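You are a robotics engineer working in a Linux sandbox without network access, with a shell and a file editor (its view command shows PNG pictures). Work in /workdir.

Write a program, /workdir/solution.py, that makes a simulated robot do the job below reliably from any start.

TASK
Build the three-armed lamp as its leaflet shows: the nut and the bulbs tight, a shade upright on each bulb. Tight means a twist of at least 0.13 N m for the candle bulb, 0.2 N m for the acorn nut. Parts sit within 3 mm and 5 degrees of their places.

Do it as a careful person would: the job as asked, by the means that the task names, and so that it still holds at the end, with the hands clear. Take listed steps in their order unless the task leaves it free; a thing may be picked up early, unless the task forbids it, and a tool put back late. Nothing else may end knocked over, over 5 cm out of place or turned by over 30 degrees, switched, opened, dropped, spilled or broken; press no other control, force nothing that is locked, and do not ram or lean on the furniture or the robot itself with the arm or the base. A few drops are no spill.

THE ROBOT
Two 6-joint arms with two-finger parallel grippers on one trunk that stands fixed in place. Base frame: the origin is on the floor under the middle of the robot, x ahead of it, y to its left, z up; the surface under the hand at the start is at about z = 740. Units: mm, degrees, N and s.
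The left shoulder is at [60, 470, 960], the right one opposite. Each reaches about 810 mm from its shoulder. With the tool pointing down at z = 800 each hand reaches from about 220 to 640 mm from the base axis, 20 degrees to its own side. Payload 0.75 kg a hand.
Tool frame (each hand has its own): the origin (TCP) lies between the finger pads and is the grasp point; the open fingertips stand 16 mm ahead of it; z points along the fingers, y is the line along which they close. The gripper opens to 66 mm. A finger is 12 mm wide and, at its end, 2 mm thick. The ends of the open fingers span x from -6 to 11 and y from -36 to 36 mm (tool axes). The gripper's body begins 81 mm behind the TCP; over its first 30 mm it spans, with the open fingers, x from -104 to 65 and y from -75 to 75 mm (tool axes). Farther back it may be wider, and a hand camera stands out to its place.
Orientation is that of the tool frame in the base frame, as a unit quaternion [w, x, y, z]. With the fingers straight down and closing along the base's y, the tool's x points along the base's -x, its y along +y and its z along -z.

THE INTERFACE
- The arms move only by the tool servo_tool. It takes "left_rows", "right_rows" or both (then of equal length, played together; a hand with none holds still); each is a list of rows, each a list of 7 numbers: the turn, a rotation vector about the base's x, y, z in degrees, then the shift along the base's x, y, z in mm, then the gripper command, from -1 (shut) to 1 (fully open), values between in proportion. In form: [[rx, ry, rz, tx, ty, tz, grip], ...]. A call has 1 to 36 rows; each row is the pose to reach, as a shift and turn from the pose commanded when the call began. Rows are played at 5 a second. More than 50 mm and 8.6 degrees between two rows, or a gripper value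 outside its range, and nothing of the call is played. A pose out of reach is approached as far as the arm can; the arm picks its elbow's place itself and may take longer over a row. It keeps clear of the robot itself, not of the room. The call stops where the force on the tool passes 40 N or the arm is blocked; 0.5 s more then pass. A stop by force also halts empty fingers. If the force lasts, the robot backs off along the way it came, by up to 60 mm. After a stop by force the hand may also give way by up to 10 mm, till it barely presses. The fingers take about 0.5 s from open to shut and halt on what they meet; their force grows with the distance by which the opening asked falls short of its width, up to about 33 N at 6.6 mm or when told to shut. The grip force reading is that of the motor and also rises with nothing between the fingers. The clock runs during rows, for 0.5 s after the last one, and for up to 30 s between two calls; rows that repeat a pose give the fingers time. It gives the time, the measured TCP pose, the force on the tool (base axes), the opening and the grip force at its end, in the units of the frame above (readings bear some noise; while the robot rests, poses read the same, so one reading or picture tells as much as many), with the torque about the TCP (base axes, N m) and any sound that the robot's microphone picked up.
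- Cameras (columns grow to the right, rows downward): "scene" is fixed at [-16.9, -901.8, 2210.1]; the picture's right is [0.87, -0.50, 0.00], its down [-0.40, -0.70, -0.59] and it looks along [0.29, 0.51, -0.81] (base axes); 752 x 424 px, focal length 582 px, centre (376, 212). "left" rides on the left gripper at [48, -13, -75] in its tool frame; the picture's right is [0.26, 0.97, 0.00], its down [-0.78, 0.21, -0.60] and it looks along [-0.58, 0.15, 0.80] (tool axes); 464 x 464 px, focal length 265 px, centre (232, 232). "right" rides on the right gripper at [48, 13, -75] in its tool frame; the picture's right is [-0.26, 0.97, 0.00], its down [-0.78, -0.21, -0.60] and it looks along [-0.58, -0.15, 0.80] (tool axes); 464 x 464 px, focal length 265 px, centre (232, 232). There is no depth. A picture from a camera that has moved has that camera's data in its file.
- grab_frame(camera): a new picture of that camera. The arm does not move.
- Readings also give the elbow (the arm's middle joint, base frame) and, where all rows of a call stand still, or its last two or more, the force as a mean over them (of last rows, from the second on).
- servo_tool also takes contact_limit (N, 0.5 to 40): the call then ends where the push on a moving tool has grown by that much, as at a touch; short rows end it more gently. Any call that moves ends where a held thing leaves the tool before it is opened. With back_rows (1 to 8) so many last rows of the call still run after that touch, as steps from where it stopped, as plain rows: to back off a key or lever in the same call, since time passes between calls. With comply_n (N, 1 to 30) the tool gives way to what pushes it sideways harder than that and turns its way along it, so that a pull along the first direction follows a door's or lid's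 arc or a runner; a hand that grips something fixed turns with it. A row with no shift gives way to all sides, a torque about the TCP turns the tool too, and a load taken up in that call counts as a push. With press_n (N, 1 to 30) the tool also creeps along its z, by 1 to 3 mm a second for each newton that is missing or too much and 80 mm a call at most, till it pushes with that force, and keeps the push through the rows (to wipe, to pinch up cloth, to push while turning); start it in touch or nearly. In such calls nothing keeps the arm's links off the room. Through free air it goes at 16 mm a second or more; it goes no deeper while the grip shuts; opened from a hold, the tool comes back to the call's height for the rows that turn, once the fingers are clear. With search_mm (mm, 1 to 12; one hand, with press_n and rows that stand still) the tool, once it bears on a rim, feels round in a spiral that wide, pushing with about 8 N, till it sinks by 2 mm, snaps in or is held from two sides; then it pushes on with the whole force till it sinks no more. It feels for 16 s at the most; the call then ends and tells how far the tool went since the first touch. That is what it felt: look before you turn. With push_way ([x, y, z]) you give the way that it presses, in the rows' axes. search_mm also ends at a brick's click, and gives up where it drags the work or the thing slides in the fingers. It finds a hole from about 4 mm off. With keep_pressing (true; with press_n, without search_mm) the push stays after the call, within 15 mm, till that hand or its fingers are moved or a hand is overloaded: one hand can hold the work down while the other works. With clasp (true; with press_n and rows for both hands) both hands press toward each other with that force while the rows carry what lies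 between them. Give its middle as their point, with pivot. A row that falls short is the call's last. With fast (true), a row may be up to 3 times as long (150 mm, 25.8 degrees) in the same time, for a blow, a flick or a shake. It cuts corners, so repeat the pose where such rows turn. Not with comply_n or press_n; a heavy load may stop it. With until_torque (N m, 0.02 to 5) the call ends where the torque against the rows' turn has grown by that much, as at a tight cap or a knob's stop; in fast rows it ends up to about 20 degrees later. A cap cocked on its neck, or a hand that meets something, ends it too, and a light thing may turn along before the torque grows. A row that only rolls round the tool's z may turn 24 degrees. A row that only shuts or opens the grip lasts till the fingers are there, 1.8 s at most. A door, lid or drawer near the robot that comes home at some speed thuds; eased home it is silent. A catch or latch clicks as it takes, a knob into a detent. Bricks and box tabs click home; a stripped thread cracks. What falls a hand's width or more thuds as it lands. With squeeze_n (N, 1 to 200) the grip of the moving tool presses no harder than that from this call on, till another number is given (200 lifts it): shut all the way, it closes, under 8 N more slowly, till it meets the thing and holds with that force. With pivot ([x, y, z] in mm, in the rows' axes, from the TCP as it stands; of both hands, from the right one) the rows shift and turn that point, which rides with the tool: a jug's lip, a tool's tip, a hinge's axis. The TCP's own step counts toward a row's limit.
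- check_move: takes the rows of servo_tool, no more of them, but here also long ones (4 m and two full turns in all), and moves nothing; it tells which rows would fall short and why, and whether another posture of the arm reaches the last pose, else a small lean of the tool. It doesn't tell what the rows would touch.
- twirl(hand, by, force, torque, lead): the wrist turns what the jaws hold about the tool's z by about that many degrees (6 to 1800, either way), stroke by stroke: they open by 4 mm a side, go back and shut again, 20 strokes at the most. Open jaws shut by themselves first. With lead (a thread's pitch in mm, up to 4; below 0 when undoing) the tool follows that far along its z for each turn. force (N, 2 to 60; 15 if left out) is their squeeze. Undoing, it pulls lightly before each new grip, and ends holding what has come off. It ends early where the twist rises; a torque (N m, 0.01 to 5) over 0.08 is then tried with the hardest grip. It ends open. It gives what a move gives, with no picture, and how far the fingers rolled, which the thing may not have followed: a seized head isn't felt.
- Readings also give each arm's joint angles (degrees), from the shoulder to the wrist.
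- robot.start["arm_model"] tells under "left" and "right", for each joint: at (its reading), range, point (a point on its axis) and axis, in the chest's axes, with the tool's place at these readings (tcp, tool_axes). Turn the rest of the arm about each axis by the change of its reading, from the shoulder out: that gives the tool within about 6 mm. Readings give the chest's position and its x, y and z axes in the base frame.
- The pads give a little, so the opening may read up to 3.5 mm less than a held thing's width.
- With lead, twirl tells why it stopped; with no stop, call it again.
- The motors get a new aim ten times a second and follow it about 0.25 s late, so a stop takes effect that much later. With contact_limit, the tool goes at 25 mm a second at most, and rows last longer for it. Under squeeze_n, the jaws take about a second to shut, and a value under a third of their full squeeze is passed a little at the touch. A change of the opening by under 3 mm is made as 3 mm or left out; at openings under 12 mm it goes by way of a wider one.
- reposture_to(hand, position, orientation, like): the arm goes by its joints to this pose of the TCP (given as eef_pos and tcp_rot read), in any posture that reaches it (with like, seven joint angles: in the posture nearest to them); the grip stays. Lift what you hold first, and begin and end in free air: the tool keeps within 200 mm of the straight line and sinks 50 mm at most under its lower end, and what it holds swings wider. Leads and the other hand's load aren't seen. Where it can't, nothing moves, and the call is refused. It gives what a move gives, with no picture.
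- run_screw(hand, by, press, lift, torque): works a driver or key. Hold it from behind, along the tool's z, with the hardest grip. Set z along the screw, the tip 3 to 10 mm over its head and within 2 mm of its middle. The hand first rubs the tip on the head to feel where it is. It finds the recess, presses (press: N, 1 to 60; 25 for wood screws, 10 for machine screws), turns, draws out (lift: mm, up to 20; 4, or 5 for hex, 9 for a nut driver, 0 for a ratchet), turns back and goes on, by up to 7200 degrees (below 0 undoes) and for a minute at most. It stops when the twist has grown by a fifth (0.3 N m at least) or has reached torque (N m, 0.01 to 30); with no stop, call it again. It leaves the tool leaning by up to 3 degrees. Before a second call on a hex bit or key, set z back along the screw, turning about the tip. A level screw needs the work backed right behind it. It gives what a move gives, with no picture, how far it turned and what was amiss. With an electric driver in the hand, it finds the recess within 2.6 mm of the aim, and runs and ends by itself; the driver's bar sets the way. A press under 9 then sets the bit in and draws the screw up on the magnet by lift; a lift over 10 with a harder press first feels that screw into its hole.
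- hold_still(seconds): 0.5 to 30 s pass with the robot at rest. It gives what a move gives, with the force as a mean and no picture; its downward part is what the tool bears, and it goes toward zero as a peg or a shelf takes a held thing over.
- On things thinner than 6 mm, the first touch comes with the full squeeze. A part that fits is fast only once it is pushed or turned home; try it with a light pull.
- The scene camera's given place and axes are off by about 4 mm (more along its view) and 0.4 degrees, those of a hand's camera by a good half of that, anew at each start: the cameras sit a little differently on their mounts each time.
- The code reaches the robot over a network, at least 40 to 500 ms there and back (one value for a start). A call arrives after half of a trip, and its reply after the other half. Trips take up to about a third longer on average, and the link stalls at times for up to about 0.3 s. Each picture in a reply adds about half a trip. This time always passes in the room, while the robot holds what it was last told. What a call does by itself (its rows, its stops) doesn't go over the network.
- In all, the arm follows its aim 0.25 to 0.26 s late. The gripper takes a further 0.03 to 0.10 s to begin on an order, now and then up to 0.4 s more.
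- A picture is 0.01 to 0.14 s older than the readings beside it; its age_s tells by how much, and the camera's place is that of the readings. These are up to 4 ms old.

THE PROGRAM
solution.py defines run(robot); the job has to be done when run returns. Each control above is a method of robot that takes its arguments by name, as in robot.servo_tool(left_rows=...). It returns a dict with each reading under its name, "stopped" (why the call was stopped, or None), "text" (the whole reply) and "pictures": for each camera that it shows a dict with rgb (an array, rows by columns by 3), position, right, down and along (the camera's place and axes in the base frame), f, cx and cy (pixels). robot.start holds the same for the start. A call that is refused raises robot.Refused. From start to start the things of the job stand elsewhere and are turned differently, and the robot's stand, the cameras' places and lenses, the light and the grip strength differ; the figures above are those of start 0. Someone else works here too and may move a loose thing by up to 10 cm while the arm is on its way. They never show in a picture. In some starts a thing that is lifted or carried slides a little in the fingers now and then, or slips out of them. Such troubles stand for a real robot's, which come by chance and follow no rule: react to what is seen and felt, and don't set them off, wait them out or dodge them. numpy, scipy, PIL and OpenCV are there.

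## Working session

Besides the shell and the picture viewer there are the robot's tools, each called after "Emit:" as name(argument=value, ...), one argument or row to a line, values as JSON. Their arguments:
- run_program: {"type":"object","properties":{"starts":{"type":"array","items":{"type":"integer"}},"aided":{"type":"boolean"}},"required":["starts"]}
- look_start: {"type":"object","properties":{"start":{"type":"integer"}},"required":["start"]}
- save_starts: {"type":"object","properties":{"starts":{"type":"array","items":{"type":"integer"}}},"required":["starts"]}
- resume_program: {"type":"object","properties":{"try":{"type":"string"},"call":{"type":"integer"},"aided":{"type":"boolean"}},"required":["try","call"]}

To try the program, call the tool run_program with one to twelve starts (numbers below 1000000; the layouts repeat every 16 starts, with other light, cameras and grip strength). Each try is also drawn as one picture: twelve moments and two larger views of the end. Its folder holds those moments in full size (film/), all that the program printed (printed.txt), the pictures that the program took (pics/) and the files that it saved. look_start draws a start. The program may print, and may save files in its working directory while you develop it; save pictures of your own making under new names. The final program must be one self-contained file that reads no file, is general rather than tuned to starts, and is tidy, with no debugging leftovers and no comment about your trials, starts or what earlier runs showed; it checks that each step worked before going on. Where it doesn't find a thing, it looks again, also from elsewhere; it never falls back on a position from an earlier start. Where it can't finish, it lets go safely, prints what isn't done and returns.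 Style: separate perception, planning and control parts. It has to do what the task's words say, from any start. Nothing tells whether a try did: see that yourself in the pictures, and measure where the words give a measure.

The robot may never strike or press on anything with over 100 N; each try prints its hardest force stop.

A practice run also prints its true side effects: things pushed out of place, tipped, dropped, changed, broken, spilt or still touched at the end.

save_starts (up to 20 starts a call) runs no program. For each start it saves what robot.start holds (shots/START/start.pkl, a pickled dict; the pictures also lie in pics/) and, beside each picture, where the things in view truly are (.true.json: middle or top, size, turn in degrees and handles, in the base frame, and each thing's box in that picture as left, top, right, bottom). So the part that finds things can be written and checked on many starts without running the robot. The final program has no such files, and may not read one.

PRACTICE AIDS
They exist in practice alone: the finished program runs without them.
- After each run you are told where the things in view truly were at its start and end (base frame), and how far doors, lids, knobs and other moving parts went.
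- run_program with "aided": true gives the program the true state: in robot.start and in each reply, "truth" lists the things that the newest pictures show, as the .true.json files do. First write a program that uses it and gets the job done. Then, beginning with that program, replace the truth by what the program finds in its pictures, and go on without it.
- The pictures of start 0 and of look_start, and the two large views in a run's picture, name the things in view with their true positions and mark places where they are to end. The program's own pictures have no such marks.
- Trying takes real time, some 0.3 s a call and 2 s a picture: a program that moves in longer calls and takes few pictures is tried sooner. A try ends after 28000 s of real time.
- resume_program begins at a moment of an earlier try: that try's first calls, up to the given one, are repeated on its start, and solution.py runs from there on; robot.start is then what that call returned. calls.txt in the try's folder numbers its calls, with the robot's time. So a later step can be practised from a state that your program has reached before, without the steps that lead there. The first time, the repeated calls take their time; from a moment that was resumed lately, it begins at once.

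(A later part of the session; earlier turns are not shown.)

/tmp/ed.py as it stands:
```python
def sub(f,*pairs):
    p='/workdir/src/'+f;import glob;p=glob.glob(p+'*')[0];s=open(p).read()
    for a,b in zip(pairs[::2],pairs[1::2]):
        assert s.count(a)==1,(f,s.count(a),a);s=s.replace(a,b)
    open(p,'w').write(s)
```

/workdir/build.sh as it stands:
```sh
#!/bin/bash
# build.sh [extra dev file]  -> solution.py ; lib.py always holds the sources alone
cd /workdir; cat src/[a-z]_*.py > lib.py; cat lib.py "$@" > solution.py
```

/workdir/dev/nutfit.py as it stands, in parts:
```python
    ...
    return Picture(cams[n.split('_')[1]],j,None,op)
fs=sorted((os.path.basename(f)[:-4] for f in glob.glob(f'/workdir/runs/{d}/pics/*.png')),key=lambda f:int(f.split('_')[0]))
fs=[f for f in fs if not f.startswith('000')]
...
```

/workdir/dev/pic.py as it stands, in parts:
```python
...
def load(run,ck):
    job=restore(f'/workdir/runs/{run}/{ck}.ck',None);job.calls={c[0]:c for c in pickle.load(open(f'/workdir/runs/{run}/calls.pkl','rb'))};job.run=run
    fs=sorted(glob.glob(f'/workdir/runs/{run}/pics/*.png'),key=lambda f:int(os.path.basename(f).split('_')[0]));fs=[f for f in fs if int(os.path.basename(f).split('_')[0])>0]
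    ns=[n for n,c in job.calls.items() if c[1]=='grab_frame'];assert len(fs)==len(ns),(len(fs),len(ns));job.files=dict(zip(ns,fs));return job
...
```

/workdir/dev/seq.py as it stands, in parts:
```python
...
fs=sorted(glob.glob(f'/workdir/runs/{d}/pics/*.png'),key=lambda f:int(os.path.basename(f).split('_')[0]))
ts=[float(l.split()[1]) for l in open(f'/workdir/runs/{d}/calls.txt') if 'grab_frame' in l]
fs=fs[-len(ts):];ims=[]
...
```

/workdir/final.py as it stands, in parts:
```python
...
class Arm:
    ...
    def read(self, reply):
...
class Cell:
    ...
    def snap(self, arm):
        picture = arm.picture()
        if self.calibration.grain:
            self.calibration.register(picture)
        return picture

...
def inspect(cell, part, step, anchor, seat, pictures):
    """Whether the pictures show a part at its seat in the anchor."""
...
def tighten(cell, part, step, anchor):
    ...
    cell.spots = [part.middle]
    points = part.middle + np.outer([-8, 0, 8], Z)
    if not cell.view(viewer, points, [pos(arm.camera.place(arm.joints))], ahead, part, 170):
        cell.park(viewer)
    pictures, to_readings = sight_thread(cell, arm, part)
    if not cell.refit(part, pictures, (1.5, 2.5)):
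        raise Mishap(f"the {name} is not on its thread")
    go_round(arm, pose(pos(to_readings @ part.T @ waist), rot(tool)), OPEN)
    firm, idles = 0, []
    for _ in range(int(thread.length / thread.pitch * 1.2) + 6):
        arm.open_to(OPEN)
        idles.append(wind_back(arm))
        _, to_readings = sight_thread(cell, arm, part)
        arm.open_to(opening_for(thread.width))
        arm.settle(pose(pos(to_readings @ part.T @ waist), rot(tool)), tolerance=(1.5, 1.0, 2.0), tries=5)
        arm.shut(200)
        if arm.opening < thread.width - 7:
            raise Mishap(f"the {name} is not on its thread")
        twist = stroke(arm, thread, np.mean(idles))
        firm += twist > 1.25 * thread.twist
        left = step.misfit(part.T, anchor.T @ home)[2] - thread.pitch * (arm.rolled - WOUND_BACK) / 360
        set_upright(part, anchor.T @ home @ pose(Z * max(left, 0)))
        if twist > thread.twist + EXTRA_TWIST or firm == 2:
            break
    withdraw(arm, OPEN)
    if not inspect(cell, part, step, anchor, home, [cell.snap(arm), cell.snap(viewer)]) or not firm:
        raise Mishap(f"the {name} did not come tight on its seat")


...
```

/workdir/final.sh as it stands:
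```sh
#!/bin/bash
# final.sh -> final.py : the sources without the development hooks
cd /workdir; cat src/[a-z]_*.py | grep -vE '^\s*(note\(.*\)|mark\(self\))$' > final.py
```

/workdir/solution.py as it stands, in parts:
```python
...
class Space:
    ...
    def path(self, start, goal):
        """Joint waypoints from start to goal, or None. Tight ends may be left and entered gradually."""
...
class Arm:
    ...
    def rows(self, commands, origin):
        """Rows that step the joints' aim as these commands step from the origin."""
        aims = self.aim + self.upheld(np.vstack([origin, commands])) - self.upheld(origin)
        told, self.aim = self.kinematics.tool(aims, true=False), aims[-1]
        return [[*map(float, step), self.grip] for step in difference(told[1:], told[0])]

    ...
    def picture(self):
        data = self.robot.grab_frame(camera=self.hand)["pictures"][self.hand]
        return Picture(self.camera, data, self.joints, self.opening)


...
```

Emit:
run_program(
  starts=[225,226,227,229,230,232],
)

```text
start 225: the program ran to its end; ended at 1962 s after 1074 calls; force stops 0; side effects: none; picture: runs/034_start225/film.png
truly, at the start (base frame, mm): lamp column middle [505.0, 13.0, 807.0], turned -94.0 degrees; lamp arm middle [528.0, 184.0, 783.0], turned -24.0 degrees; candle sleeve middle [316.0, -235.0, 764.0], turned 45.0 degrees; small red shade middle [642.0, -167.0, 778.0], turned -176.0 degrees; lamp arm middle [580.0, 317.0, 805.0], turned 97.0 degrees; candle sleeve middle [464.0, -120.0, 764.0], turned -47.0 degrees; small red shade middle [540.0, -443.0, 778.0], turned 126.0 degrees; lamp arm middle [759.0, 443.0, 756.0], turned -34.0 degrees; candle sleeve middle [364.0, -337.0, 764.0], turned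 42.0 degrees; small red shade middle [489.0, -287.0, 778.0], turned -90.0 degrees; column cover middle [359.0, 71.0, 748.0], turned 79.0 degrees; candle bulb middle [422.0, 173.0, 757.0], turned -72.0 degrees; candle bulb middle [311.0, 360.0, 757.0], turned -27.0 degrees; candle bulb middle [388.0, 503.0, 757.0], turned 140.0 degrees; acorn nut middle [643.0, 126.0, 753.0], turned -116.0 degrees; sleeve board middle [370.0, -185.0, 753.0], turned -90.0 degrees
truly, at the end (base frame, mm): lamp column middle [373.0, 39.0, 807.0], turned -56.0 degrees; lamp arm middle [434.0, 78.0, 846.0], turned 32.0 degrees; candle sleeve middle [381.0, -70.0, 867.0], turned 30.0 degrees; small red shade middle [273.0, 86.0, 928.0], turned -125.0 degrees; lamp arm middle [307.0, 71.0, 847.0], turned 155.0 degrees; candle sleeve middle [273.0, 87.0, 867.0], turned -57.0 degrees; small red shade middle [466.0, 98.0, 928.0], turned -161.0 degrees; lamp arm middle [378.0, -33.0, 846.0], turned -86.0 degrees; small red shade middle [381.0, -71.0, 928.0], turned -27.0 degrees; column cover middle [373.0, 40.0, 857.0], turned 123.0 degrees; candle bulb middle [381.0, -70.0, 918.0], turned 22.0 degrees; candle bulb middle [273.0, 86.0, 918.0], turned 47.0 degrees; candle bulb middle [466.0, 98.0, 918.0], turned 89.0 degrees; acorn nut middle [373.0, 39.0, 883.0], turned 70.0 degrees; bulb rack middle [385.0, 340.0, 751.0], turned -90.0 degrees; sleeve board middle [370.0, -185.0, 753.0], turned -90.0 degrees
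Trying again: the left hand did not get its grip
Trying again: the bulb is not where it was
The lamp is built.

start 226: the program ran to its end; ended at 1805 s after 945 calls; force stops 0; side effects: none; picture: runs/034_start226/film.png
truly, at the start (base frame, mm): lamp column middle [520.0, 12.0, 807.0], turned 90.0 degrees; lamp arm middle [391.0, 282.0, 805.0], turned 97.0 degrees; candle sleeve middle [417.0, -371.0, 764.0], turned -25.0 degrees; small red shade middle [352.0, -25.0, 778.0], turned -36.0 degrees; lamp arm middle [457.0, 290.0, 805.0], turned 97.0 degrees; candle sleeve middle [347.0, -149.0, 764.0], turned -77.0 degrees; small red shade middle [566.0, -373.0, 778.0], turned -6.0 degrees; lamp arm middle [489.0, 397.0, 763.0], turned -111.0 degrees; candle sleeve middle [358.0, -228.0, 764.0], turned 19.0 degrees; small red shade middle [308.0, -436.0, 778.0], turned -155.0 degrees; column cover middle [217.0, 12.0, 748.0], turned -135.0 degrees; candle bulb middle [466.0, 159.0, 757.0], turned 109.0 degrees; candle bulb middle [292.0, 468.0, 757.0], turned -121.0 degrees; candle bulb middle [370.0, 125.0, 757.0], turned 52.0 degrees; acorn nut middle [413.0, -171.0, 753.0], turned 115.0 degrees; sleeve board middle [270.0, -235.0, 753.0], turned -90.0 degrees
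truly, at the end (base frame, mm): lamp column middle [330.0, -36.0, 807.0], turned 120.0 degrees; lamp arm middle [332.0, 37.0, 846.0], turned 88.0 degrees; small red shade middle [426.0, -91.0, 927.0], turned 109.0 degrees; lamp arm middle [266.0, -71.0, 846.0], turned -152.0 degrees; small red shade middle [333.0, 74.0, 928.0], turned 113.0 degrees; lamp arm middle [394.0, -73.0, 847.0], turned -30.0 degrees; candle sleeve middle [426.0, -91.0, 867.0], turned 44.0 degrees; small red shade middle [234.0, -89.0, 927.0], turned -8.0 degrees; column cover middle [330.0, -36.0, 857.0], turned -58.0 degrees; candle bulb middle [426.0, -91.0, 918.0], turned 105.0 degrees; candle bulb middle [333.0, 74.0, 918.0], turned 69.0 degrees; candle bulb middle [234.0, -89.0, 918.0], turned -151.0 degrees; acorn nut middle [330.0, -36.0, 883.0], turned -107.0 degrees; bulb rack middle [285.0, 290.0, 751.0], turned -90.0 degrees; sleeve board middle [270.0, -235.0, 753.0], turned -90.0 degrees; arm rack middle [457.0, 284.0, 767.0], turned 96.0 degrees
Trying again: the sleeve is not where it was
The lamp is built.

start 227: the program ran to its end; ended at 2124 s after 1195 calls; force stops 0; side effects: none; picture: runs/034_start227/film.png
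truly, at the start (base frame, mm): lamp column middle [591.0, 63.0, 807.0], turned 172.0 degrees; lamp arm middle [436.0, 28.0, 783.0], turned 79.0 degrees; candle sleeve middle [300.0, -165.0, 764.0], turned -40.0 degrees; small red shade middle [662.0, -156.0, 778.0], turned -25.0 degrees; lamp arm middle [413.0, 127.0, 757.0], turned 8.0 degrees; candle sleeve middle [361.0, -221.0, 753.0], turned 100.0 degrees; small red shade middle [633.0, -342.0, 778.0], turned 180.0 degrees; lamp arm middle [652.0, 392.0, 773.0], turned -94.0 degrees; candle sleeve middle [312.0, -278.0, 764.0], turned -43.0 degrees; small red shade middle [484.0, -372.0, 778.0], turned 18.0 degrees; column cover middle [506.0, -104.0, 748.0], turned 51.0 degrees; candle bulb middle [303.0, 177.0, 757.0], turned 122.0 degrees; candle bulb middle [303.0, 262.0, 757.0], turned 149.0 degrees; candle bulb middle [484.0, 473.0, 757.0], turned 2.0 degrees; acorn nut middle [529.0, 199.0, 753.0], turned 162.0 degrees; sleeve board middle [411.0, -202.0, 753.0], turned -81.0 degrees
truly, at the end (base frame, mm): lamp column middle [374.0, 19.0, 807.0], turned -168.0 degrees; lamp arm middle [304.0, 40.0, 846.0], turned 164.0 degrees; candle sleeve middle [400.0, -87.0, 867.0], turned -102.0 degrees; small red shade middle [268.0, 50.0, 928.0], turned 93.0 degrees; lamp arm middle [391.0, -52.0, 846.0], turned -76.0 degrees; candle sleeve middle [456.0, 92.0, 867.0], turned -140.0 degrees; small red shade middle [457.0, 91.0, 928.0], turned -57.0 degrees; lamp arm middle [429.0, 67.0, 847.0], turned 41.0 degrees; candle sleeve middle [268.0, 50.0, 867.0], turned -10.0 degrees; small red shade middle [399.0, -88.0, 927.0], turned -34.0 degrees; column cover middle [374.0, 19.0, 857.0], turned -34.0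 degrees; candle bulb middle [456.0, 92.0, 918.0], turned 83.0 degrees; candle bulb middle [268.0, 50.0, 918.0], turned 71.0 degrees; candle bulb middle [399.0, -88.0, 918.0], turned 108.0 degrees; acorn nut middle [374.0, 19.0, 883.0], turned 39.0 degrees; bulb rack middle [385.0, 340.0, 751.0], turned -90.0 degrees
Trying again: the arm is not where it should be
Trying again: the sleeve is not where it was
The lamp is built.

start 229: the program ran to its end; ended at 1837 s after 938 calls; force stops 0; side effects: none; picture: runs/034_start229/film.png
truly, at the start (base frame, mm): lamp column middle [466.0, 77.0, 807.0], turned 178.0 degrees; lamp arm middle [508.0, 343.0, 805.0], turned 70.0 degrees; candle sleeve middle [390.0, -324.0, 764.0], turned 154.0 degrees; small red shade middle [609.0, -153.0, 778.0], turned 13.0 degrees; lamp arm middle [570.0, 320.0, 805.0], turned 70.0 degrees; candle sleeve middle [617.0, 20.0, 764.0], turned 120.0 degrees; small red shade middle [682.0, -345.0, 778.0], turned -16.0 degrees; lamp arm middle [415.0, 491.0, 783.0], turned -160.0 degrees; candle sleeve middle [569.0, -274.0, 764.0], turned -145.0 degrees; small red shade middle [480.0, -250.0, 778.0], turned -90.0 degrees; column cover middle [443.0, -146.0, 748.0], turned 130.0 degrees; candle bulb middle [363.0, 193.0, 757.0], turned -79.0 degrees; candle bulb middle [316.0, 305.0, 757.0], turned -125.0 degrees; candle bulb middle [627.0, 161.0, 757.0], turned -66.0 degrees; acorn nut middle [446.0, -68.0, 753.0], turned -37.0 degrees; sleeve board middle [370.0, -185.0, 753.0], turned -90.0 degrees
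truly, at the end (base frame, mm): lamp column middle [368.0, 41.0, 807.0], turned 178.0 degrees; lamp arm middle [366.0, -32.0, 847.0], turned -92.0 degrees; candle sleeve middle [274.0, 98.0, 867.0], turned -152.0 degrees; small red shade middle [467.0, 91.0, 928.0], turned 161.0 degrees; lamp arm middle [433.0, 75.0, 846.0], turned 26.0 degrees; candle sleeve middle [467.0, 91.0, 867.0], turned 140.0 degrees; small red shade middle [274.0, 98.0, 928.0], turned 79.0 degrees; lamp arm middle [306.0, 79.0, 846.0], turned 150.0 degrees; candle sleeve middle [366.0, -68.0, 867.0], turned -120.0 degrees; small red shade middle [365.0, -69.0, 928.0], turned -32.0 degrees; column cover middle [368.0, 41.0, 857.0], turned -168.0 degrees; candle bulb middle [365.0, -69.0, 918.0], turned 101.0 degrees; candle bulb middle [274.0, 98.0, 918.0], turned 68.0 degrees; candle bulb middle [467.0, 91.0, 918.0], turned -1.0 degrees; acorn nut middle [368.0, 41.0, 883.0], turned -70.0 degrees; bulb rack middle [385.0, 340.0, 751.0], turned -90.0 degrees
Trying again: the sleeve is not where it was
Trying again: the right hand did not get its grip
The lamp is built.

start 230: the program ran to its end; ended at 1996 s after 1025 calls; force stops 0; side effects: none; picture: runs/034_start230/film.png
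truly, at the start (base frame, mm): lamp column middle [607.0, 159.0, 807.0], turned -166.0 degrees; lamp arm middle [531.0, 454.0, 800.0], turned 107.0 degrees; candle sleeve middle [459.0, 215.0, 764.0], turned -132.0 degrees; small red shade middle [545.0, -24.0, 778.0], turned 17.0 degrees; lamp arm middle [334.0, 262.0, 783.0], turned -132.0 degrees; candle sleeve middle [306.0, -45.0, 764.0], turned -67.0 degrees; small red shade middle [625.0, -245.0, 778.0], turned -104.0 degrees; lamp arm middle [618.0, 477.0, 771.0], turned -120.0 degrees; candle sleeve middle [430.0, -94.0, 764.0], turned 35.0 degrees; small red shade middle [447.0, -332.0, 778.0], turned 6.0 degrees; column cover middle [444.0, 283.0, 748.0], turned 170.0 degrees; candle bulb middle [521.0, 584.0, 757.0], turned 156.0 degrees; candle bulb middle [533.0, 327.0, 757.0], turned 127.0 degrees; candle bulb middle [303.0, 407.0, 757.0], turned 64.0 degrees; acorn nut middle [452.0, 99.0, 753.0], turned 52.0 degrees; sleeve board middle [370.0, -85.0, 753.0], turned -90.0 degrees
truly, at the end (base frame, mm): lamp column middle [371.0, 93.0, 807.0], turned 179.0 degrees; lamp arm middle [370.0, 20.0, 846.0], turned -91.0 degrees; small red shade middle [275.0, 148.0, 927.0], turned 51.0 degrees; lamp arm middle [308.0, 129.0, 847.0], turned 150.0 degrees; candle sleeve middle [276.0, 147.0, 867.0], turned 55.0 degrees; small red shade middle [468.0, 144.0, 928.0], turned 12.0 degrees; lamp arm middle [435.0, 127.0, 846.0], turned 27.0 degrees; candle sleeve middle [370.0, -17.0, 867.0], turned 49.0 degrees; small red shade middle [370.0, -17.0, 927.0], turned 139.0 degrees; column cover middle [371.0, 93.0, 857.0], turned 136.0 degrees; candle bulb middle [468.0, 144.0, 918.0], turned 92.0 degrees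; candle bulb middle [276.0, 148.0, 918.0], turned 82.0 degrees; candle bulb middle [370.0, -17.0, 918.0], turned 106.0 degrees; acorn nut middle [371.0, 93.0, 883.0], turned 34.0 degrees; bulb rack middle [385.0, 440.0, 751.0], turned -90.0 degrees; arm rack middle [577.0, 438.0, 767.0], turned 92.0 degrees
Trying again: the nut is not where it should be
Trying again: the left hand did not get its grip
The lamp is built.

start 232: the program ran to its end; ended at 1712 s after 902 calls; force stops 0; side effects: none; picture: runs/034_start232/film.png
truly, at the start (base frame, mm): lamp column middle [487.0, 8.0, 807.0], turned -95.0 degrees; lamp arm middle [444.0, 269.0, 805.0], turned 90.0 degrees; candle sleeve middle [533.0, -288.0, 764.0], turned -101.0 degrees; small red shade middle [573.0, -167.0, 778.0], turned 64.0 degrees; lamp arm middle [510.0, 269.0, 805.0], turned 90.0 degrees; candle sleeve middle [313.0, -81.0, 764.0], turned 45.0 degrees; small red shade middle [538.0, -428.0, 778.0], turned 93.0 degrees; lamp arm middle [512.0, 136.0, 783.0], turned -14.0 degrees; candle sleeve middle [367.0, -382.0, 764.0], turned 70.0 degrees; small red shade middle [431.0, -292.0, 778.0], turned -92.0 degrees; column cover middle [454.0, -133.0, 748.0], turned -178.0 degrees; candle bulb middle [409.0, 415.0, 757.0], turned 35.0 degrees; candle bulb middle [570.0, 411.0, 757.0], turned -34.0 degrees; candle bulb middle [635.0, -3.0, 757.0], turned 174.0 degrees; acorn nut middle [343.0, -18.0, 753.0], turned -97.0 degrees; sleeve board middle [320.0, -235.0, 753.0], turned -90.0 degrees
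truly, at the end (base frame, mm): lamp column middle [328.0, 82.0, 807.0], turned -88.0 degrees; lamp arm middle [291.0, 145.0, 846.0], turned 120.0 degrees; candle sleeve middle [277.0, -15.0, 867.0], turned 33.0 degrees; small red shade middle [438.0, 85.0, 928.0], turned -161.0 degrees; lamp arm middle [294.0, 18.0, 847.0], turned -118.0 degrees; small red shade middle [272.0, 177.0, 927.0], turned 163.0 degrees; lamp arm middle [401.0, 84.0, 846.0], turned 1.0 degrees; candle sleeve middle [438.0, 85.0, 867.0], turned -38.0 degrees; small red shade middle [276.0, -16.0, 928.0], turned -91.0 degrees; column cover middle [328.0, 83.0, 857.0], turned 172.0 degrees; candle bulb middle [272.0, 177.0, 918.0], turned 96.0 degrees; candle bulb middle [277.0, -15.0, 918.0], turned -141.0 degrees; candle bulb middle [438.0, 85.0, 918.0], turned -57.0 degrees; acorn nut middle [328.0, 83.0, 883.0], turned -52.0 degrees; bulb rack middle [335.0, 290.0, 751.0], turned -90.0 degrees; sleeve board middle [320.0, -235.0, 753.0], turned -90.0 degrees
The lamp is built.
```

```bash
cd /workdir; ./final.sh; cp final.py solution.py; for r in runs/034_*; do echo "== ${r:5}"; awk '/fetch/{n=($3=="nut")} /tighten/{n=0} n&&/pressed|lowered|inspect|searched/{$1="";printf "%s |",$0}' $r/log.txt | sed 's/  */ /g' | cut -c1-330; echo; awk '/tighten/{if(k)printf "%s %s; ",k,t;k=$3} /stroke/{t=$3} END{printf "%s %s\n",k,t}' $r/log.txt; grep -E "MISHAP| call " $r/log.txt | cut -c1-150 | head -8; done
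```

```text
== 034_start225
 pressed [ 0.75 0.19 -0.24] | lowered [ 0.04 0.74 -0.85] | inspect [ 0.14 0.9 -0.32] |

nut 0.29; bulb 0.23; bulb 0.23; bulb 0.24
  70 MISHAP the left hand did not get its grip
 451       call {'until_torque': 0.08} | stopped in row 14 (left hand): the torque grew by the amount asked; the commanded pose is now the measured on
 477       call {'until_torque': 0.08} | stopped in row 2 (left hand): the torque grew by the amount asked; the commanded pose is now the measured one
 696       call {'until_torque': 0.08} | stopped in row 17 (left hand): the torque grew by the amount asked; the commanded pose is now the measured on
 795       call {'until_torque': 0.08} | stopped in row 16 (left hand): the torque grew by the amount asked; the commanded pose is now the measured on
 810 MISHAP the bulb is not where it was
 924       call {'until_torque': 0.08} | stopped in row 14 (right hand): the torque grew by the amount asked; the commanded pose is now the measured o
== 034_start226
 pressed [ 1.13 0.5 -2. ] | lowered [ 0.68 0.63 -1.73] | inspect [ 0.77 1.17 -1.3 ] |

nut 0.29; bulb 0.22; bulb 0.25; bulb 0.22
 104       call {} | stopped in row 29 (left hand): the arm was blocked; the commanded pose is now the measured one [] | left joints allow a turn abou
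 410       call {'until_torque': 0.08} | stopped in row 14 (right hand): the torque grew by the amount asked; the commanded pose is now the measured o
 452 MISHAP the sleeve is not where it was
 613       call {'until_torque': 0.08} | stopped in row 15 (left hand): the torque grew by the amount asked; the commanded pose is now the measured on
 731       call {'until_torque': 0.08} | stopped in row 14 (right hand): the torque grew by the amount asked; the commanded pose is now the measured o
 831       call {'until_torque': 0.08} | stopped in row 15 (right hand): the torque grew by the amount asked; the commanded pose is now the measured o
== 034_start227
 pressed [1.29 1.96 1.62] | lowered [2.28 1.66 0.77] | inspect [ 2.15 0.96 -1.29] |

nut 0.27; bulb 0.23; bulb 0.24; bulb 0.24
  59 MISHAP the arm is not where it should be
 474       call {'until_torque': 0.08} | stopped in row 19 (left hand): the torque grew by the amount asked; the commanded pose is now the measured on
 502       call {'until_torque': 0.08} | stopped in row 2 (left hand): the torque grew by the amount asked; the commanded pose is now the measured one
 526       call {'until_torque': 0.08} | stopped in row 2 (left hand): the torque grew by the amount asked; the commanded pose is now the measured one
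 550       call {'until_torque': 0.08} | stopped in row 2 (left hand): the torque grew by the amount asked; the commanded pose is now the measured one
 572       call {'until_torque': 0.08} | stopped in row 2 (left hand): the torque grew by the amount asked; the commanded pose is now the measured one
 600       call {'until_torque': 0.08} | stopped in row 2 (left hand): the torque grew by the amount asked; the commanded pose is now the measured one
 623       call {'until_torque': 0.08} | stopped in row 2 (left hand): the torque grew by the amount asked; the commanded pose is now the measured one
== 034_start229
 pressed [ 0.34 1.06 -0.39] | lowered [ 0.32 1.3 -0.34] | inspect [ 1.59 0.92 -0.42] |

nut 0.33; bulb 0.23; bulb 0.23; bulb 0.23
  57 MISHAP the sleeve is not where it was
 335       call {'until_torque': 0.08} | stopped in row 16 (left hand): the torque grew by the amount asked; the commanded pose is now the measured on
 416       call {} | None [] | right hand out of reach, approached as far as the arm can: row 2 (row 2: joint 2 at its end (1 is at the shoulder); sho
 417       call {} | None [] | right hand out of reach, approached as far as the arm can: row 2 (row 2: joint 2 at its end (1 is at the shoulder); sho
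 418       call {} | None [] | right hand out of reach, approached as far as the arm can: row 2 (row 2: joint 2 at its end (1 is at the shoulder); sho
 419       call {} | None [] | right hand out of reach, approached as far as the arm can: row 2 (row 2: joint 2 at its end (1 is at the shoulder); sho
 420       call {} | None [] | right hand out of reach, approached as far as the arm can: row 2 (row 2: joint 2 at its end (1 is at the shoulder); sho
 421       call {} | None [] | right hand out of reach, approached as far as the arm can: row 2 (row 2: joint 2 at its end (1 is at the shoulder); sho
== 034_start230
 pressed [ 0.78 0.57 -0.2 ] | lowered [ 1.24 1.66 -0.59] | inspect [ 1.48 0.57 -0.24] |

nut 0.31; bulb 0.24; bulb 0.22; bulb 0.24
  74 MISHAP the nut is not where it should be
 164 MISHAP the left hand did not get its grip
 216       call {'press_n': 10, 'push_way': [0, 0, -1], 'search_mm': 3} | stopped in row 13 (right hand): it sank and bears again, or is held from two
 444       call {'until_torque': 0.08} | stopped in row 17 (left hand): the torque grew by the amount asked; the commanded pose is now the measured on
 646       call {'until_torque': 0.08} | stopped in row 15 (left hand): the torque grew by the amount asked; the commanded pose is now the measured on
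 750       call {'until_torque': 0.08} | stopped in row 15 (left hand): the torque grew by the amount asked; the commanded pose is now the measured on
 860       call {'until_torque': 0.08} | stopped in row 14 (right hand): the torque grew by the amount asked; the commanded pose is now the measured o
== 034_start232
 pressed [ 0.07 0.54 -1.14] | lowered [ 0.58 0.42 -1.4 ] | inspect [ 1.09 0.51 -1.29] |

nut 0.32; bulb 0.24; bulb 0.23; bulb 0.22
  79       call {} | stopped in row 35 (right hand): the arm was blocked; the commanded pose is now the measured one [] | right joints allow a turn ab
 130       call {'press_n': 10, 'push_way': [0, 0, -1], 'search_mm': 3} | stopped in row 13 (left hand): it sank and bears again, or is held from two 
 350       call {'until_torque': 0.08} | stopped in row 14 (left hand): the torque grew by the amount asked; the commanded pose is now the measured on
 547       call {'until_torque': 0.08} | stopped in row 16 (left hand): the torque grew by the amount asked; the commanded pose is now the measured on
 649       call {'until_torque': 0.08} | stopped in row 14 (left hand): the torque grew by the amount asked; the commanded pose is now the measured on
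 746       call {'until_torque': 0.08} | stopped in row 15 (left hand): the torque grew by the amount asked; the commanded pose is now the measured on
```

```bash
cd /workdir; cmp final.py solution.py && echo final-in-place; f(){ awk -v a=$2 -v b=$3 '$1>=a&&$1<=b' runs/034_start$1/log.txt | grep -vE "refit|recheck| at |twists|call " | cut -c1-170; echo; }; f 226 92 115; f 232 66 90; grep -E "stroke" runs/034_start227/log.txt | head -14 | cut -c1-120;  grep -E "twists" runs/034_start227/log.txt | head -8 | cut -c1-200; f 229 405 440
```

```text
final-in-place
 102    around 0.59 [-0.06  0.02  0.22 -0.78 -0.28  0.18]
 103    shut [ 0.17 -0.48  0.27 -0.68 -0.07  0.28] width 18.1 17.9
 113 hauled [ 0.01 -0.02  1.04  0.19  6.15  0.15] to site [ -0.05   0.03   4.44 -76.11 -35.54  -0.06] 0.84
 113 ---- mark clock 269.3 cpu 70 mem 545
 113 haul right 18.1 [406.11  -4.46 740.15] [330.   -40.   740.09] site [330.   -40.   740.09] [ -0.05   0.03   4.44 -76.11 -35.54  -0.06]

  69 ---- mark clock 157.6 cpu 39 mem 547
  69 haul right 18.1 [488.14   4.36 740.12] [330.51  75.27 740.12] site [320.    80.   740.12] [   0.      0.      7.5  -168.14   75.64    0.  ]
  77    around 0.28 [ 0.02  0.08  0.03  0.06 -0.38 -0.34]
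  78    shut [ 0.08  0.05 -0.04 -0.01  0.14 -0.45] width 18.1 17.7
  88 hauled [-0.05 -0.11 -3.05 -0.21 -1.04  0.43] to site [  0.03   0.12   7.23 -49.46  23.83  -0.31] 0.88
  88 ---- mark clock 201.6 cpu 42 mem 547
  88 haul left 18.1 [369.46  56.17 740.43] [320.    80.   740.12] site [320.    80.   740.12] [  0.03   0.12   7.23 -49.46  23.83  -0.31]

 397    stroke 0.0 idle 0.07 left 6.4 w 23.6
 411    stroke 0.0 idle 0.08 left 5.29 w 23.6
 424    stroke 0.0 idle 0.07 left 4.18 w 23.6
 435    stroke 0.0 idle 0.07 left 3.07 w 23.7
 448    stroke 0.0 idle 0.07 left 1.96 w 23.6
 461    stroke 0.0 idle 0.06 left 0.85 w 23.6
 490    stroke 0.23 idle 0.07 left -0.29 w 24.5
 514    stroke 0.24 idle 0.06 left -0.08 w 25.2
 538    stroke 0.22 idle 0.06 left -0.07 w 25.2
 562    stroke 0.23 idle 0.06 left -0.07 w 25.3
 587    stroke 0.24 idle 0.05 left -0.09 w 23.7
 612    stroke 0.25 idle 0.05 left -0.07 w 24.0
 639    stroke 0.27 idle 0.05 left -0.09 w 23.7
 823    stroke 0.0 idle 0.09 left 4.47 w 31.7
 490    twists [0.   0.16 0.1  0.18 0.21 0.2  0.22 0.23 0.22 0.17 0.15 0.21 0.16 0.13 0.17 0.18 0.  ] idle 0.07 rolled 168.06
 514    twists [ 0.    0.23  0.25  0.23  0.18  0.06  0.04  0.12  0.12  0.09 -0.03  0.01  0.03] idle 0.06 rolled -138.23
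 538    twists [ 0.    0.2   0.23  0.13  0.23  0.17  0.11  0.17  0.06  0.07  0.1   0.06 -0.05] idle 0.06 rolled -138.57
 562    twists [0.   0.19 0.23 0.21 0.22 0.23 0.12 0.1  0.02 0.13 0.1  0.02 0.08] idle 0.06 rolled -139.23
 587    twists [ 0.    0.22  0.19  0.23  0.2   0.25  0.23  0.22 -0.08  0.1   0.01  0.05  0.16  0.2   0.15  0.13] idle 0.05 rolled -134.68
 612    twists [ 0.    0.23  0.26  0.24  0.2   0.21  0.22  0.22  0.24  0.22  0.03 -0.07 -0.  ] idle 0.05 rolled -139.3
 639    twists [ 0.    0.24  0.25  0.21  0.23  0.23  0.27  0.27  0.25  0.25  0.25 -0.05 -0.    0.03  0.06  0.17  0.1 ] idle 0.05 rolled -133.1
 862    twists [0.   0.11 0.18 0.17 0.2  0.19 0.23 0.24] idle 0.07 rolled -46.77
 409    inspect [1.52 1.55 1.14]
 409 ---- mark clock 799.0 cpu 83 mem 545
 409 fetch sleeve [613.37  19.15 763.45] right scores [-0.75] width 28 lean 48.11 tilt 45.0 [1.65 0.7 ]
 422    around 5.67 [-0.39  0.12  0.13 -3.55 -3.96 -6.81]
 422    shut [-0.39  0.12  0.13 -3.55 -3.96 -6.81] width 28 43.0
 423 MISHAP the right hand did not get its grip
 434 stock [('sleeve', [614.0, 20.0, 762.0], 0.41)]
 440 stock [('sleeve', [615.0, 19.0, 764.0], 0.46)]
 440 ---- mark clock 854.1 cpu 90 mem 545
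 440 fetch sleeve [614.76  19.16 764.27] left scores [-0.51] width 28.9 lean 36.99 shift to [540.11 479.99 740.05]
```

```bash
cd /workdir; python - <<'EOF'
exec(open('/tmp/ed.py').read())
sub('s_','''    firm, idles = 0, []
''','''    best, firm, idles = 0.0, 0, []
''','''        firm += twist > 1.25 * thread.twist
''','''        best, firm = max(best, twist), firm + (twist > 1.25 * thread.twist)
''','''    if not inspect(cell, part, step, anchor, home, [cell.snap(arm), cell.snap(viewer)]) or not firm:
''','''    seated = inspect(cell, part, step, anchor, home, [cell.snap(arm), cell.snap(viewer)])
    if not seated or best < 1.1 * thread.twist:
''')
EOF
./build.sh; ./final.sh; cp final.py solution.py; python -m py_compile solution.py; awk 'length>120' solution.py | wc -l; sed -n '/^def tighten/,/did not come tight/p' solution.py | tail -24; grep -nE "note\(|mark\(|open\(|pickle|truth" solution.py; md5sum solution.py; rm -rf /tmp/src_bak11; cp -r src /tmp/src_bak11
```

```text
0
    pictures, to_readings = sight_thread(cell, arm, part)
    if not cell.refit(part, pictures, (1.5, 2.5)):
        raise Mishap(f"the {name} is not on its thread")
    go_round(arm, pose(pos(to_readings @ part.T @ waist), rot(tool)), OPEN)
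    best, firm, idles = 0.0, 0, []
    for _ in range(int(thread.length / thread.pitch * 1.2) + 6):
        arm.open_to(OPEN)
        idles.append(wind_back(arm))
        _, to_readings = sight_thread(cell, arm, part)
        arm.open_to(opening_for(thread.width))
        arm.settle(pose(pos(to_readings @ part.T @ waist), rot(tool)), tolerance=(1.5, 1.0, 2.0), tries=5)
        arm.shut(200)
        if arm.opening < thread.width - 7:
            raise Mishap(f"the {name} is not on its thread")
        twist = stroke(arm, thread, np.mean(idles))
        best, firm = max(best, twist), firm + (twist > 1.25 * thread.twist)
        left = step.misfit(part.T, anchor.T @ home)[2] - thread.pitch * (arm.rolled - WOUND_BACK) / 360
        set_upright(part, anchor.T @ home @ pose(Z * max(left, 0)))
        if twist > thread.twist + EXTRA_TWIST or firm == 2:
            break
    withdraw(arm, OPEN)
    seated = inspect(cell, part, step, anchor, home, [cell.snap(arm), cell.snap(viewer)])
    if not seated or best < 1.1 * thread.twist:
        raise Mishap(f"the {name} did not come tight on its seat")
5ada806673b8e3e0f45518821f3e4ae8  solution.py
```

Emit:
run_program(
  starts=[240,251,252,254,255,249],
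)

```text
start 240: the program ran to its end; ended at 2098 s after 1043 calls; force stops 0; side effects: none; picture: runs/035_start240/film.png
truly, at the start (base frame, mm): lamp column middle [606.0, 124.0, 807.0], turned -113.0 degrees; lamp arm middle [530.0, 464.0, 783.0], turned -55.0 degrees; candle sleeve middle [296.0, 211.0, 764.0], turned -42.0 degrees; small red shade middle [623.0, -115.0, 778.0], turned -82.0 degrees; lamp arm middle [575.0, 317.0, 805.0], turned 88.0 degrees; candle sleeve middle [456.0, -384.0, 764.0], turned 7.0 degrees; small red shade middle [629.0, -294.0, 778.0], turned 100.0 degrees; lamp arm middle [684.0, 354.0, 764.0], turned -56.0 degrees; candle sleeve middle [497.0, -339.0, 764.0], turned -107.0 degrees; small red shade middle [494.0, -183.0, 778.0], turned -180.0 degrees; column cover middle [392.0, -29.0, 748.0], turned -32.0 degrees; candle bulb middle [382.0, 61.0, 757.0], turned -60.0 degrees; candle bulb middle [292.0, 332.0, 757.0], turned -178.0 degrees; candle bulb middle [359.0, 188.0, 757.0], turned -37.0 degrees; acorn nut middle [577.0, -14.0, 753.0], turned 85.0 degrees; sleeve board middle [370.0, -185.0, 753.0], turned -90.0 degrees
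truly, at the end (base frame, mm): lamp column middle [350.0, 9.0, 807.0], turned -136.0 degrees; lamp arm middle [372.0, 78.0, 846.0], turned 72.0 degrees; small red shade middle [242.0, -16.0, 928.0], turned -113.0 degrees; lamp arm middle [278.0, -7.0, 847.0], turned -168.0 degrees; small red shade middle [383.0, 114.0, 927.0], turned 173.0 degrees; lamp arm middle [400.0, -45.0, 846.0], turned -47.0 degrees; small red shade middle [425.0, -72.0, 928.0], turned 147.0 degrees; column cover middle [349.0, 9.0, 857.0], turned -158.0 degrees; candle bulb middle [242.0, -15.0, 918.0], turned 89.0 degrees; candle bulb middle [425.0, -72.0, 918.0], turned -172.0 degrees; candle bulb middle [384.0, 113.0, 918.0], turned 76.0 degrees; acorn nut middle [350.0, 9.0, 883.0], turned -128.0 degrees; bulb rack middle [385.0, 340.0, 751.0], turned -90.0 degrees; sleeve board middle [370.0, -185.0, 753.0], turned -90.0 degrees; arm rack middle [576.0, 310.0, 767.0], turned 89.0 degrees
Trying again: the left hand did not get its grip
Trying again: the arm is not where it should be
Trying again: the shade is not where it was
The lamp is built.

start 251: the program ran to its end; ended at 2382 s after 1074 calls; force stops 0; side effects: none; picture: runs/035_start251/film.png
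truly, at the start (base frame, mm): lamp column middle [536.0, 32.0, 807.0], turned -179.0 degrees; lamp arm middle [484.0, 477.0, 783.0], turned 7.0 degrees; candle sleeve middle [311.0, -259.0, 764.0], turned 52.0 degrees; small red shade middle [638.0, -195.0, 778.0], turned 68.0 degrees; lamp arm middle [597.0, 221.0, 764.0], turned -20.0 degrees; candle sleeve middle [508.0, -91.0, 764.0], turned -99.0 degrees; small red shade middle [543.0, -419.0, 778.0], turned -143.0 degrees; lamp arm middle [545.0, 395.0, 766.0], turned -72.0 degrees; candle sleeve middle [315.0, -52.0, 764.0], turned -88.0 degrees; small red shade middle [478.0, -260.0, 778.0], turned -84.0 degrees; column cover middle [344.0, 54.0, 748.0], turned 72.0 degrees; candle bulb middle [352.0, 436.0, 789.0], turned -94.0 degrees; candle bulb middle [459.0, 186.0, 757.0], turned 80.0 degrees; candle bulb middle [352.0, 139.0, 757.0], turned -68.0 degrees; acorn nut middle [307.0, -100.0, 753.0], turned -93.0 degrees; sleeve board middle [370.0, -185.0, 753.0], turned -90.0 degrees
truly, at the end (base frame, mm): lamp column middle [374.0, 21.0, 807.0], turned -173.0 degrees; lamp arm middle [433.0, 63.0, 847.0], turned 35.0 degrees; candle sleeve middle [274.0, 67.0, 867.0], turned 63.0 degrees; small red shade middle [274.0, 67.0, 927.0], turned 119.0 degrees; lamp arm middle [307.0, 51.0, 846.0], turned 155.0 degrees; candle sleeve middle [464.0, 85.0, 867.0], turned -121.0 degrees; small red shade middle [389.0, -89.0, 928.0], turned -52.0 degrees; lamp arm middle [384.0, -52.0, 846.0], turned -82.0 degrees; candle sleeve middle [389.0, -88.0, 867.0], turned -117.0 degrees; small red shade middle [464.0, 84.0, 928.0], turned -22.0 degrees; column cover middle [374.0, 20.0, 857.0], turned -43.0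 degrees; candle bulb middle [274.0, 67.0, 918.0], turned -158.0 degrees; candle bulb middle [389.0, -88.0, 918.0], turned 115.0 degrees; candle bulb middle [464.0, 84.0, 918.0], turned 108.0 degrees; acorn nut middle [374.0, 21.0, 883.0], turned -64.0 degrees; bulb rack middle [347.0, 370.0, 751.0], turned -93.0 degrees
Trying again: the arm did not stay in its place
Trying again: the arm is not where it should be
Trying again: the sleeve is not where it was
The lamp is built.

start 252: the program ran to its end; ended at 1901 s after 892 calls; force stops 0; side effects: none; picture: runs/035_start252/film.png
truly, at the start (base frame, mm): lamp column middle [463.0, -27.0, 807.0], turned -94.0 degrees; lamp arm middle [374.0, 273.0, 805.0], turned 95.0 degrees; candle sleeve middle [476.0, -301.0, 764.0], turned 6.0 degrees; small red shade middle [569.0, -181.0, 778.0], turned 6.0 degrees; lamp arm middle [440.0, 279.0, 805.0], turned 95.0 degrees; candle sleeve middle [311.0, 70.0, 764.0], turned 144.0 degrees; small red shade middle [619.0, -357.0, 778.0], turned -5.0 degrees; lamp arm middle [561.0, 322.0, 784.0], turned 51.0 degrees; candle sleeve middle [217.0, -171.0, 764.0], turned 158.0 degrees; small red shade middle [413.0, -408.0, 778.0], turned 91.0 degrees; column cover middle [387.0, -220.0, 748.0], turned 122.0 degrees; candle bulb middle [367.0, 506.0, 757.0], turned 10.0 degrees; candle bulb middle [400.0, 418.0, 757.0], turned 101.0 degrees; candle bulb middle [596.0, 67.0, 757.0], turned 30.0 degrees; acorn nut middle [364.0, 87.0, 753.0], turned 75.0 degrees; sleeve board middle [270.0, -235.0, 753.0], turned -90.0 degrees
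truly, at the end (base frame, mm): lamp column middle [337.0, -32.0, 807.0], turned -109.0 degrees; lamp arm middle [281.0, -78.0, 847.0], turned -141.0 degrees; small red shade middle [441.0, -69.0, 928.0], turned 16.0 degrees; lamp arm middle [406.0, -56.0, 846.0], turned -20.0 degrees; small red shade middle [321.0, 77.0, 927.0], turned -3.0 degrees; lamp arm middle [326.0, 40.0, 846.0], turned 99.0 degrees; small red shade middle [252.0, -101.0, 927.0], turned 102.0 degrees; column cover middle [338.0, -32.0, 857.0], turned -171.0 degrees; candle bulb middle [441.0, -69.0, 918.0], turned 118.0 degrees; candle bulb middle [320.0, 77.0, 918.0], turned 64.0 degrees; candle bulb middle [252.0, -101.0, 918.0], turned 75.0 degrees; acorn nut middle [337.0, -32.0, 883.0], turned 47.0 degrees; bulb rack middle [285.0, 290.0, 751.0], turned -90.0 degrees; sleeve board middle [270.0, -235.0, 753.0], turned -90.0 degrees; arm rack middle [440.0, 273.0, 767.0], turned 95.0 degrees
The lamp is built.

start 254: the program ran to its end; ended at 1824 s after 999 calls; force stops 0; side effects: none; picture: runs/035_start254/film.png
truly, at the start (base frame, mm): lamp column middle [574.0, -35.0, 807.0], turned -18.0 degrees; lamp arm middle [335.0, 465.0, 783.0], turned -145.0 degrees; candle sleeve middle [422.0, -187.0, 764.0], turned 24.0 degrees; small red shade middle [564.0, -223.0, 778.0], turned -71.0 degrees; lamp arm middle [478.0, 171.0, 764.0], turned -20.0 degrees; candle sleeve middle [395.0, -410.0, 764.0], turned -167.0 degrees; small red shade middle [648.0, -410.0, 778.0], turned 26.0 degrees; lamp arm middle [596.0, 327.0, 766.0], turned -119.0 degrees; candle sleeve middle [269.0, -217.0, 764.0], turned -106.0 degrees; small red shade middle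 [430.0, -300.0, 778.0], turned -90.0 degrees; column cover middle [306.0, -74.0, 748.0], turned -17.0 degrees; candle bulb middle [298.0, 67.0, 757.0], turned -130.0 degrees; candle bulb middle [533.0, 427.0, 757.0], turned -129.0 degrees; candle bulb middle [409.0, 60.0, 757.0], turned -108.0 degrees; acorn nut middle [286.0, -363.0, 753.0], turned 116.0 degrees; sleeve board middle [315.0, -221.0, 753.0], turned -78.0 degrees
truly, at the end (base frame, mm): lamp column middle [333.0, -20.0, 807.0], turned -19.0 degrees; lamp arm middle [261.0, -35.0, 847.0], turned -168.0 degrees; small red shade middle [225.0, -43.0, 928.0], turned 7.0 degrees; lamp arm middle [358.0, 49.0, 846.0], turned 69.0 degrees; candle sleeve middle [371.0, 84.0, 867.0], turned -150.0 degrees; small red shade middle [372.0, 84.0, 928.0], turned 148.0 degrees; lamp arm middle [381.0, -74.0, 846.0], turned -48.0 degrees; candle sleeve middle [225.0, -42.0, 867.0], turned -97.0 degrees; small red shade middle [407.0, -102.0, 927.0], turned -136.0 degrees; column cover middle [333.0, -20.0, 857.0], turned 132.0 degrees; candle bulb middle [225.0, -42.0, 918.0], turned -156.0 degrees; candle bulb middle [371.0, 83.0, 918.0], turned 48.0 degrees; acorn nut middle [333.0, -20.0, 883.0], turned -108.0 degrees; bulb rack middle [328.0, 318.0, 751.0], turned -90.0 degrees; sleeve board middle [315.0, -221.0, 753.0], turned -78.0 degrees; arm rack middle [515.0, 263.0, 767.0], turned 91.0 degrees
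Trying again: the shade is not where it was
The lamp is built.

start 255: the program ran to its end; ended at 2208 s after 1168 calls; force stops 0; side effects: none; picture: runs/035_start255/film.png
truly, at the start (base frame, mm): lamp column middle [524.0, 113.0, 807.0], turned -82.0 degrees; lamp arm middle [664.0, 321.0, 763.0], turned -29.0 degrees; candle sleeve middle [393.0, 14.0, 764.0], turned -40.0 degrees; small red shade middle [595.0, -64.0, 778.0], turned 103.0 degrees; lamp arm middle [536.0, 360.0, 772.0], turned 97.0 degrees; candle sleeve middle [480.0, -332.0, 764.0], turned 106.0 degrees; small red shade middle [740.0, -363.0, 778.0], turned 165.0 degrees; lamp arm middle [358.0, 167.0, 759.0], turned 140.0 degrees; candle sleeve middle [363.0, -265.0, 764.0], turned -51.0 degrees; small red shade middle [460.0, -213.0, 778.0], turned -177.0 degrees; column cover middle [354.0, 156.0, 748.0], turned 65.0 degrees; candle bulb middle [671.0, 502.0, 757.0], turned -41.0 degrees; candle bulb middle [527.0, 500.0, 757.0], turned -32.0 degrees; acorn nut middle [647.0, 33.0, 753.0], turned 172.0 degrees; sleeve board middle [355.0, -91.0, 753.0], turned -90.0 degrees
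truly, at the end (base frame, mm): lamp column middle [363.0, 79.0, 807.0], turned -89.0 degrees; lamp arm middle [436.0, 80.0, 847.0], turned 0.0 degrees; small red shade middle [472.0, 79.0, 927.0], turned 106.0 degrees; lamp arm middle [325.0, 17.0, 846.0], turned -121.0 degrees; small red shade middle [306.0, -15.0, 928.0], turned -57.0 degrees; lamp arm middle [327.0, 143.0, 846.0], turned 119.0 degrees; small red shade middle [309.0, 175.0, 927.0], turned -9.0 degrees; column cover middle [362.0, 79.0, 857.0], turned -82.0 degrees; candle bulb middle [306.0, -15.0, 918.0], turned 107.0 degrees; candle bulb middle [473.0, 80.0, 918.0], turned 103.0 degrees; candle bulb middle [309.0, 175.0, 918.0], turned 73.0 degrees; acorn nut middle [363.0, 79.0, 883.0], turned 34.0 degrees; bulb rack middle [385.0, 390.0, 751.0], turned -90.0 degrees; arm rack middle [566.0, 335.0, 767.0], turned 101.0 degrees; sleeve board middle [355.0, -91.0, 753.0], turned -90.0 degrees
Trying again: the arm is not where it should be
Trying again: the left arm was stopped on its way: stopped in row 5 (left hand): the held thing left the tool; the commanded pose is now the measured one
The lamp is built.

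start 249: the program ran to its end; ended at 2127 s after 1012 calls; force stops 0; side effects: none; picture: runs/035_start249/film.png
truly, at the start (base frame, mm): lamp column middle [578.0, 5.0, 807.0], turned -100.0 degrees; lamp arm middle [427.0, -38.0, 783.0], turned 90.0 degrees; candle sleeve middle [355.0, 122.0, 764.0], turned -10.0 degrees; small red shade middle [577.0, -231.0, 778.0], turned -103.0 degrees; lamp arm middle [508.0, 372.0, 758.0], turned -151.0 degrees; candle sleeve middle [443.0, -214.0, 764.0], turned 168.0 degrees; small red shade middle [621.0, -408.0, 778.0], turned 76.0 degrees; lamp arm middle [583.0, 248.0, 768.0], turned 153.0 degrees; candle sleeve middle [510.0, -440.0, 764.0], turned -55.0 degrees; small red shade middle [378.0, -429.0, 778.0], turned -2.0 degrees; column cover middle [329.0, -22.0, 748.0], turned 123.0 degrees; candle bulb middle [328.0, 335.0, 789.0], turned -87.0 degrees; candle bulb middle [363.0, 480.0, 757.0], turned 18.0 degrees; candle bulb middle [378.0, 63.0, 757.0], turned 104.0 degrees; acorn nut middle [259.0, 108.0, 753.0], turned -108.0 degrees; sleeve board middle [320.0, -235.0, 753.0], turned -90.0 degrees
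truly, at the end (base frame, mm): lamp column middle [335.0, -8.0, 807.0], turned -49.0 degrees; lamp arm middle [266.0, 17.0, 846.0], turned 160.0 degrees; small red shade middle [421.0, 62.0, 927.0], turned -108.0 degrees; lamp arm middle [391.0, 38.0, 847.0], turned 38.0 degrees; candle sleeve middle [358.0, -115.0, 867.0], turned -179.0 degrees; small red shade middle [358.0, -115.0, 928.0], turned 144.0 degrees; lamp arm middle [350.0, -79.0, 847.0], turned -78.0 degrees; candle sleeve middle [232.0, 29.0, 867.0], turned 51.0 degrees; small red shade middle [231.0, 30.0, 927.0], turned 23.0 degrees; column cover middle [334.0, -7.0, 857.0], turned -168.0 degrees; candle bulb middle [420.0, 61.0, 918.0], turned -78.0 degrees; candle bulb middle [358.0, -115.0, 918.0], turned 99.0 degrees; candle bulb middle [231.0, 30.0, 918.0], turned 84.0 degrees; acorn nut middle [335.0, -8.0, 883.0], turned 134.0 degrees; bulb rack middle [331.0, 270.0, 751.0], turned -87.0 degrees; sleeve board middle [320.0, -235.0, 753.0], turned -90.0 degrees
Trying again: the arm is not where it should be
The lamp is built.
```

```bash
cd /workdir; md5sum solution.py; cat > dev/pick.py <<'EOF'
import sys,glob,os,cv2,numpy as np,json
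# pick.py S  run:t0:t1:n ...  -> one row of n evenly spread pictures for each
S=int(sys.argv[1]);rows=[]
for a in sys.argv[2:]:
    d,t0,t1,n=a.split(':');n=int(n)
    fs=sorted(glob.glob(f'/workdir/runs/{d}/pics/*.png'),key=lambda f:int(os.path.basename(f).split('_')[0]))
    ts=[float(l.split()[1]) for l in open(f'/workdir/runs/{d}/calls.txt') if 'grab_frame' in l]
    p=[(f,t) for f,t in zip(fs[-len(ts):],ts) if float(t0)<=t<=float(t1)];ims=[]
    for k in np.linspace(0,len(p)-1,n).round().astype(int):
        f,t=p[k];im=cv2.resize(cv2.imread(f),(S,S),interpolation=cv2.INTER_AREA)
        if json.load(open(f[:-3]+'json'))['down'][2]>0:im=cv2.rotate(im,cv2.ROTATE_180)
        cv2.putText(im,f'{d[-3:]} {t:.0f}s '+os.path.basename(f)[:-4],(3,14),0,0.4,(0,255,255));ims.append(im)
    rows.append(np.hstack(ims))
cv2.imwrite('/tmp/pick.png',np.vstack(rows))
EOF
python dev/pick.py 214 035_start240:1250:1800:7 035_start252:1100:1650:7 035_start255:1350:1850:7; for s in 251 255; do awk '/grab_frame/{if(p&&q){n++} else {if(0)print}; printf "%d ", $2}' runs/035_start$s/calls.txt | cut -c1-700; echo; done
```

```text
5ada806673b8e3e0f45518821f3e4ae8  solution.py
4 9 13 16 21 26 30 34 38 42 46 51 59 67 70 73 111 142 150 181 193 222 227 233 241 272 273 278 279 289 290 296 297 305 311 315 321 342 381 382 387 388 425 426 430 430 441 441 448 448 456 487 496 526 535 541 549 553 561 603 604 610 611 648 649 660 661 665 666 676 677 683 684 692 724 725 730 731 737 738 745 745 750 751 757 797 797 800 801 804 804 813 814 820 821 840 840 851 852 882 882 908 909 936 936 963 963 992 992 1021 1022 1073 1073 1106 1107 1116 1120 1124 1131 1138 1147 1178 1179 1183 1184 1196 1197 1203 1204 1212 1245 1246 1256 1256 1269 1269 1276 1277 1287 1309 1310 1314 1315 1327 1328 1334 1335 1342 1383 1384 1391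 1391 1395 1396 1407 1408 1415 1416 1424 1424 1431 1431 1454 1454 1465 14

10 13 16 19 23 27 30 33 36 39 43 47 53 60 63 65 101 127 136 141 145 152 158 163 167 181 207 215 242 246 252 256 258 264 270 275 286 310 320 343 348 355 367 391 400 418 423 430 438 464 464 468 468 506 506 510 510 513 513 515 515 520 521 526 527 535 558 558 562 562 594 594 598 598 629 630 632 633 638 638 643 643 650 672 673 676 676 699 699 711 711 737 738 743 743 747 747 752 752 757 757 764 793 793 797 797 804 805 809 809 821 842 842 845 845 852 852 856 857 873 873 882 882 905 905 929 929 956 956 981 982 1006 1006 1032 1032 1068 1068 1106 1106 1122 1122 1131 1158 1158 1162 1162 1171 1171 1176 1176 1185 1218 1218 1220 1220 1229 1229 1234 1234 1249 1278 1278 1284 1285 1293 1293 1298 1298 1306 13
```

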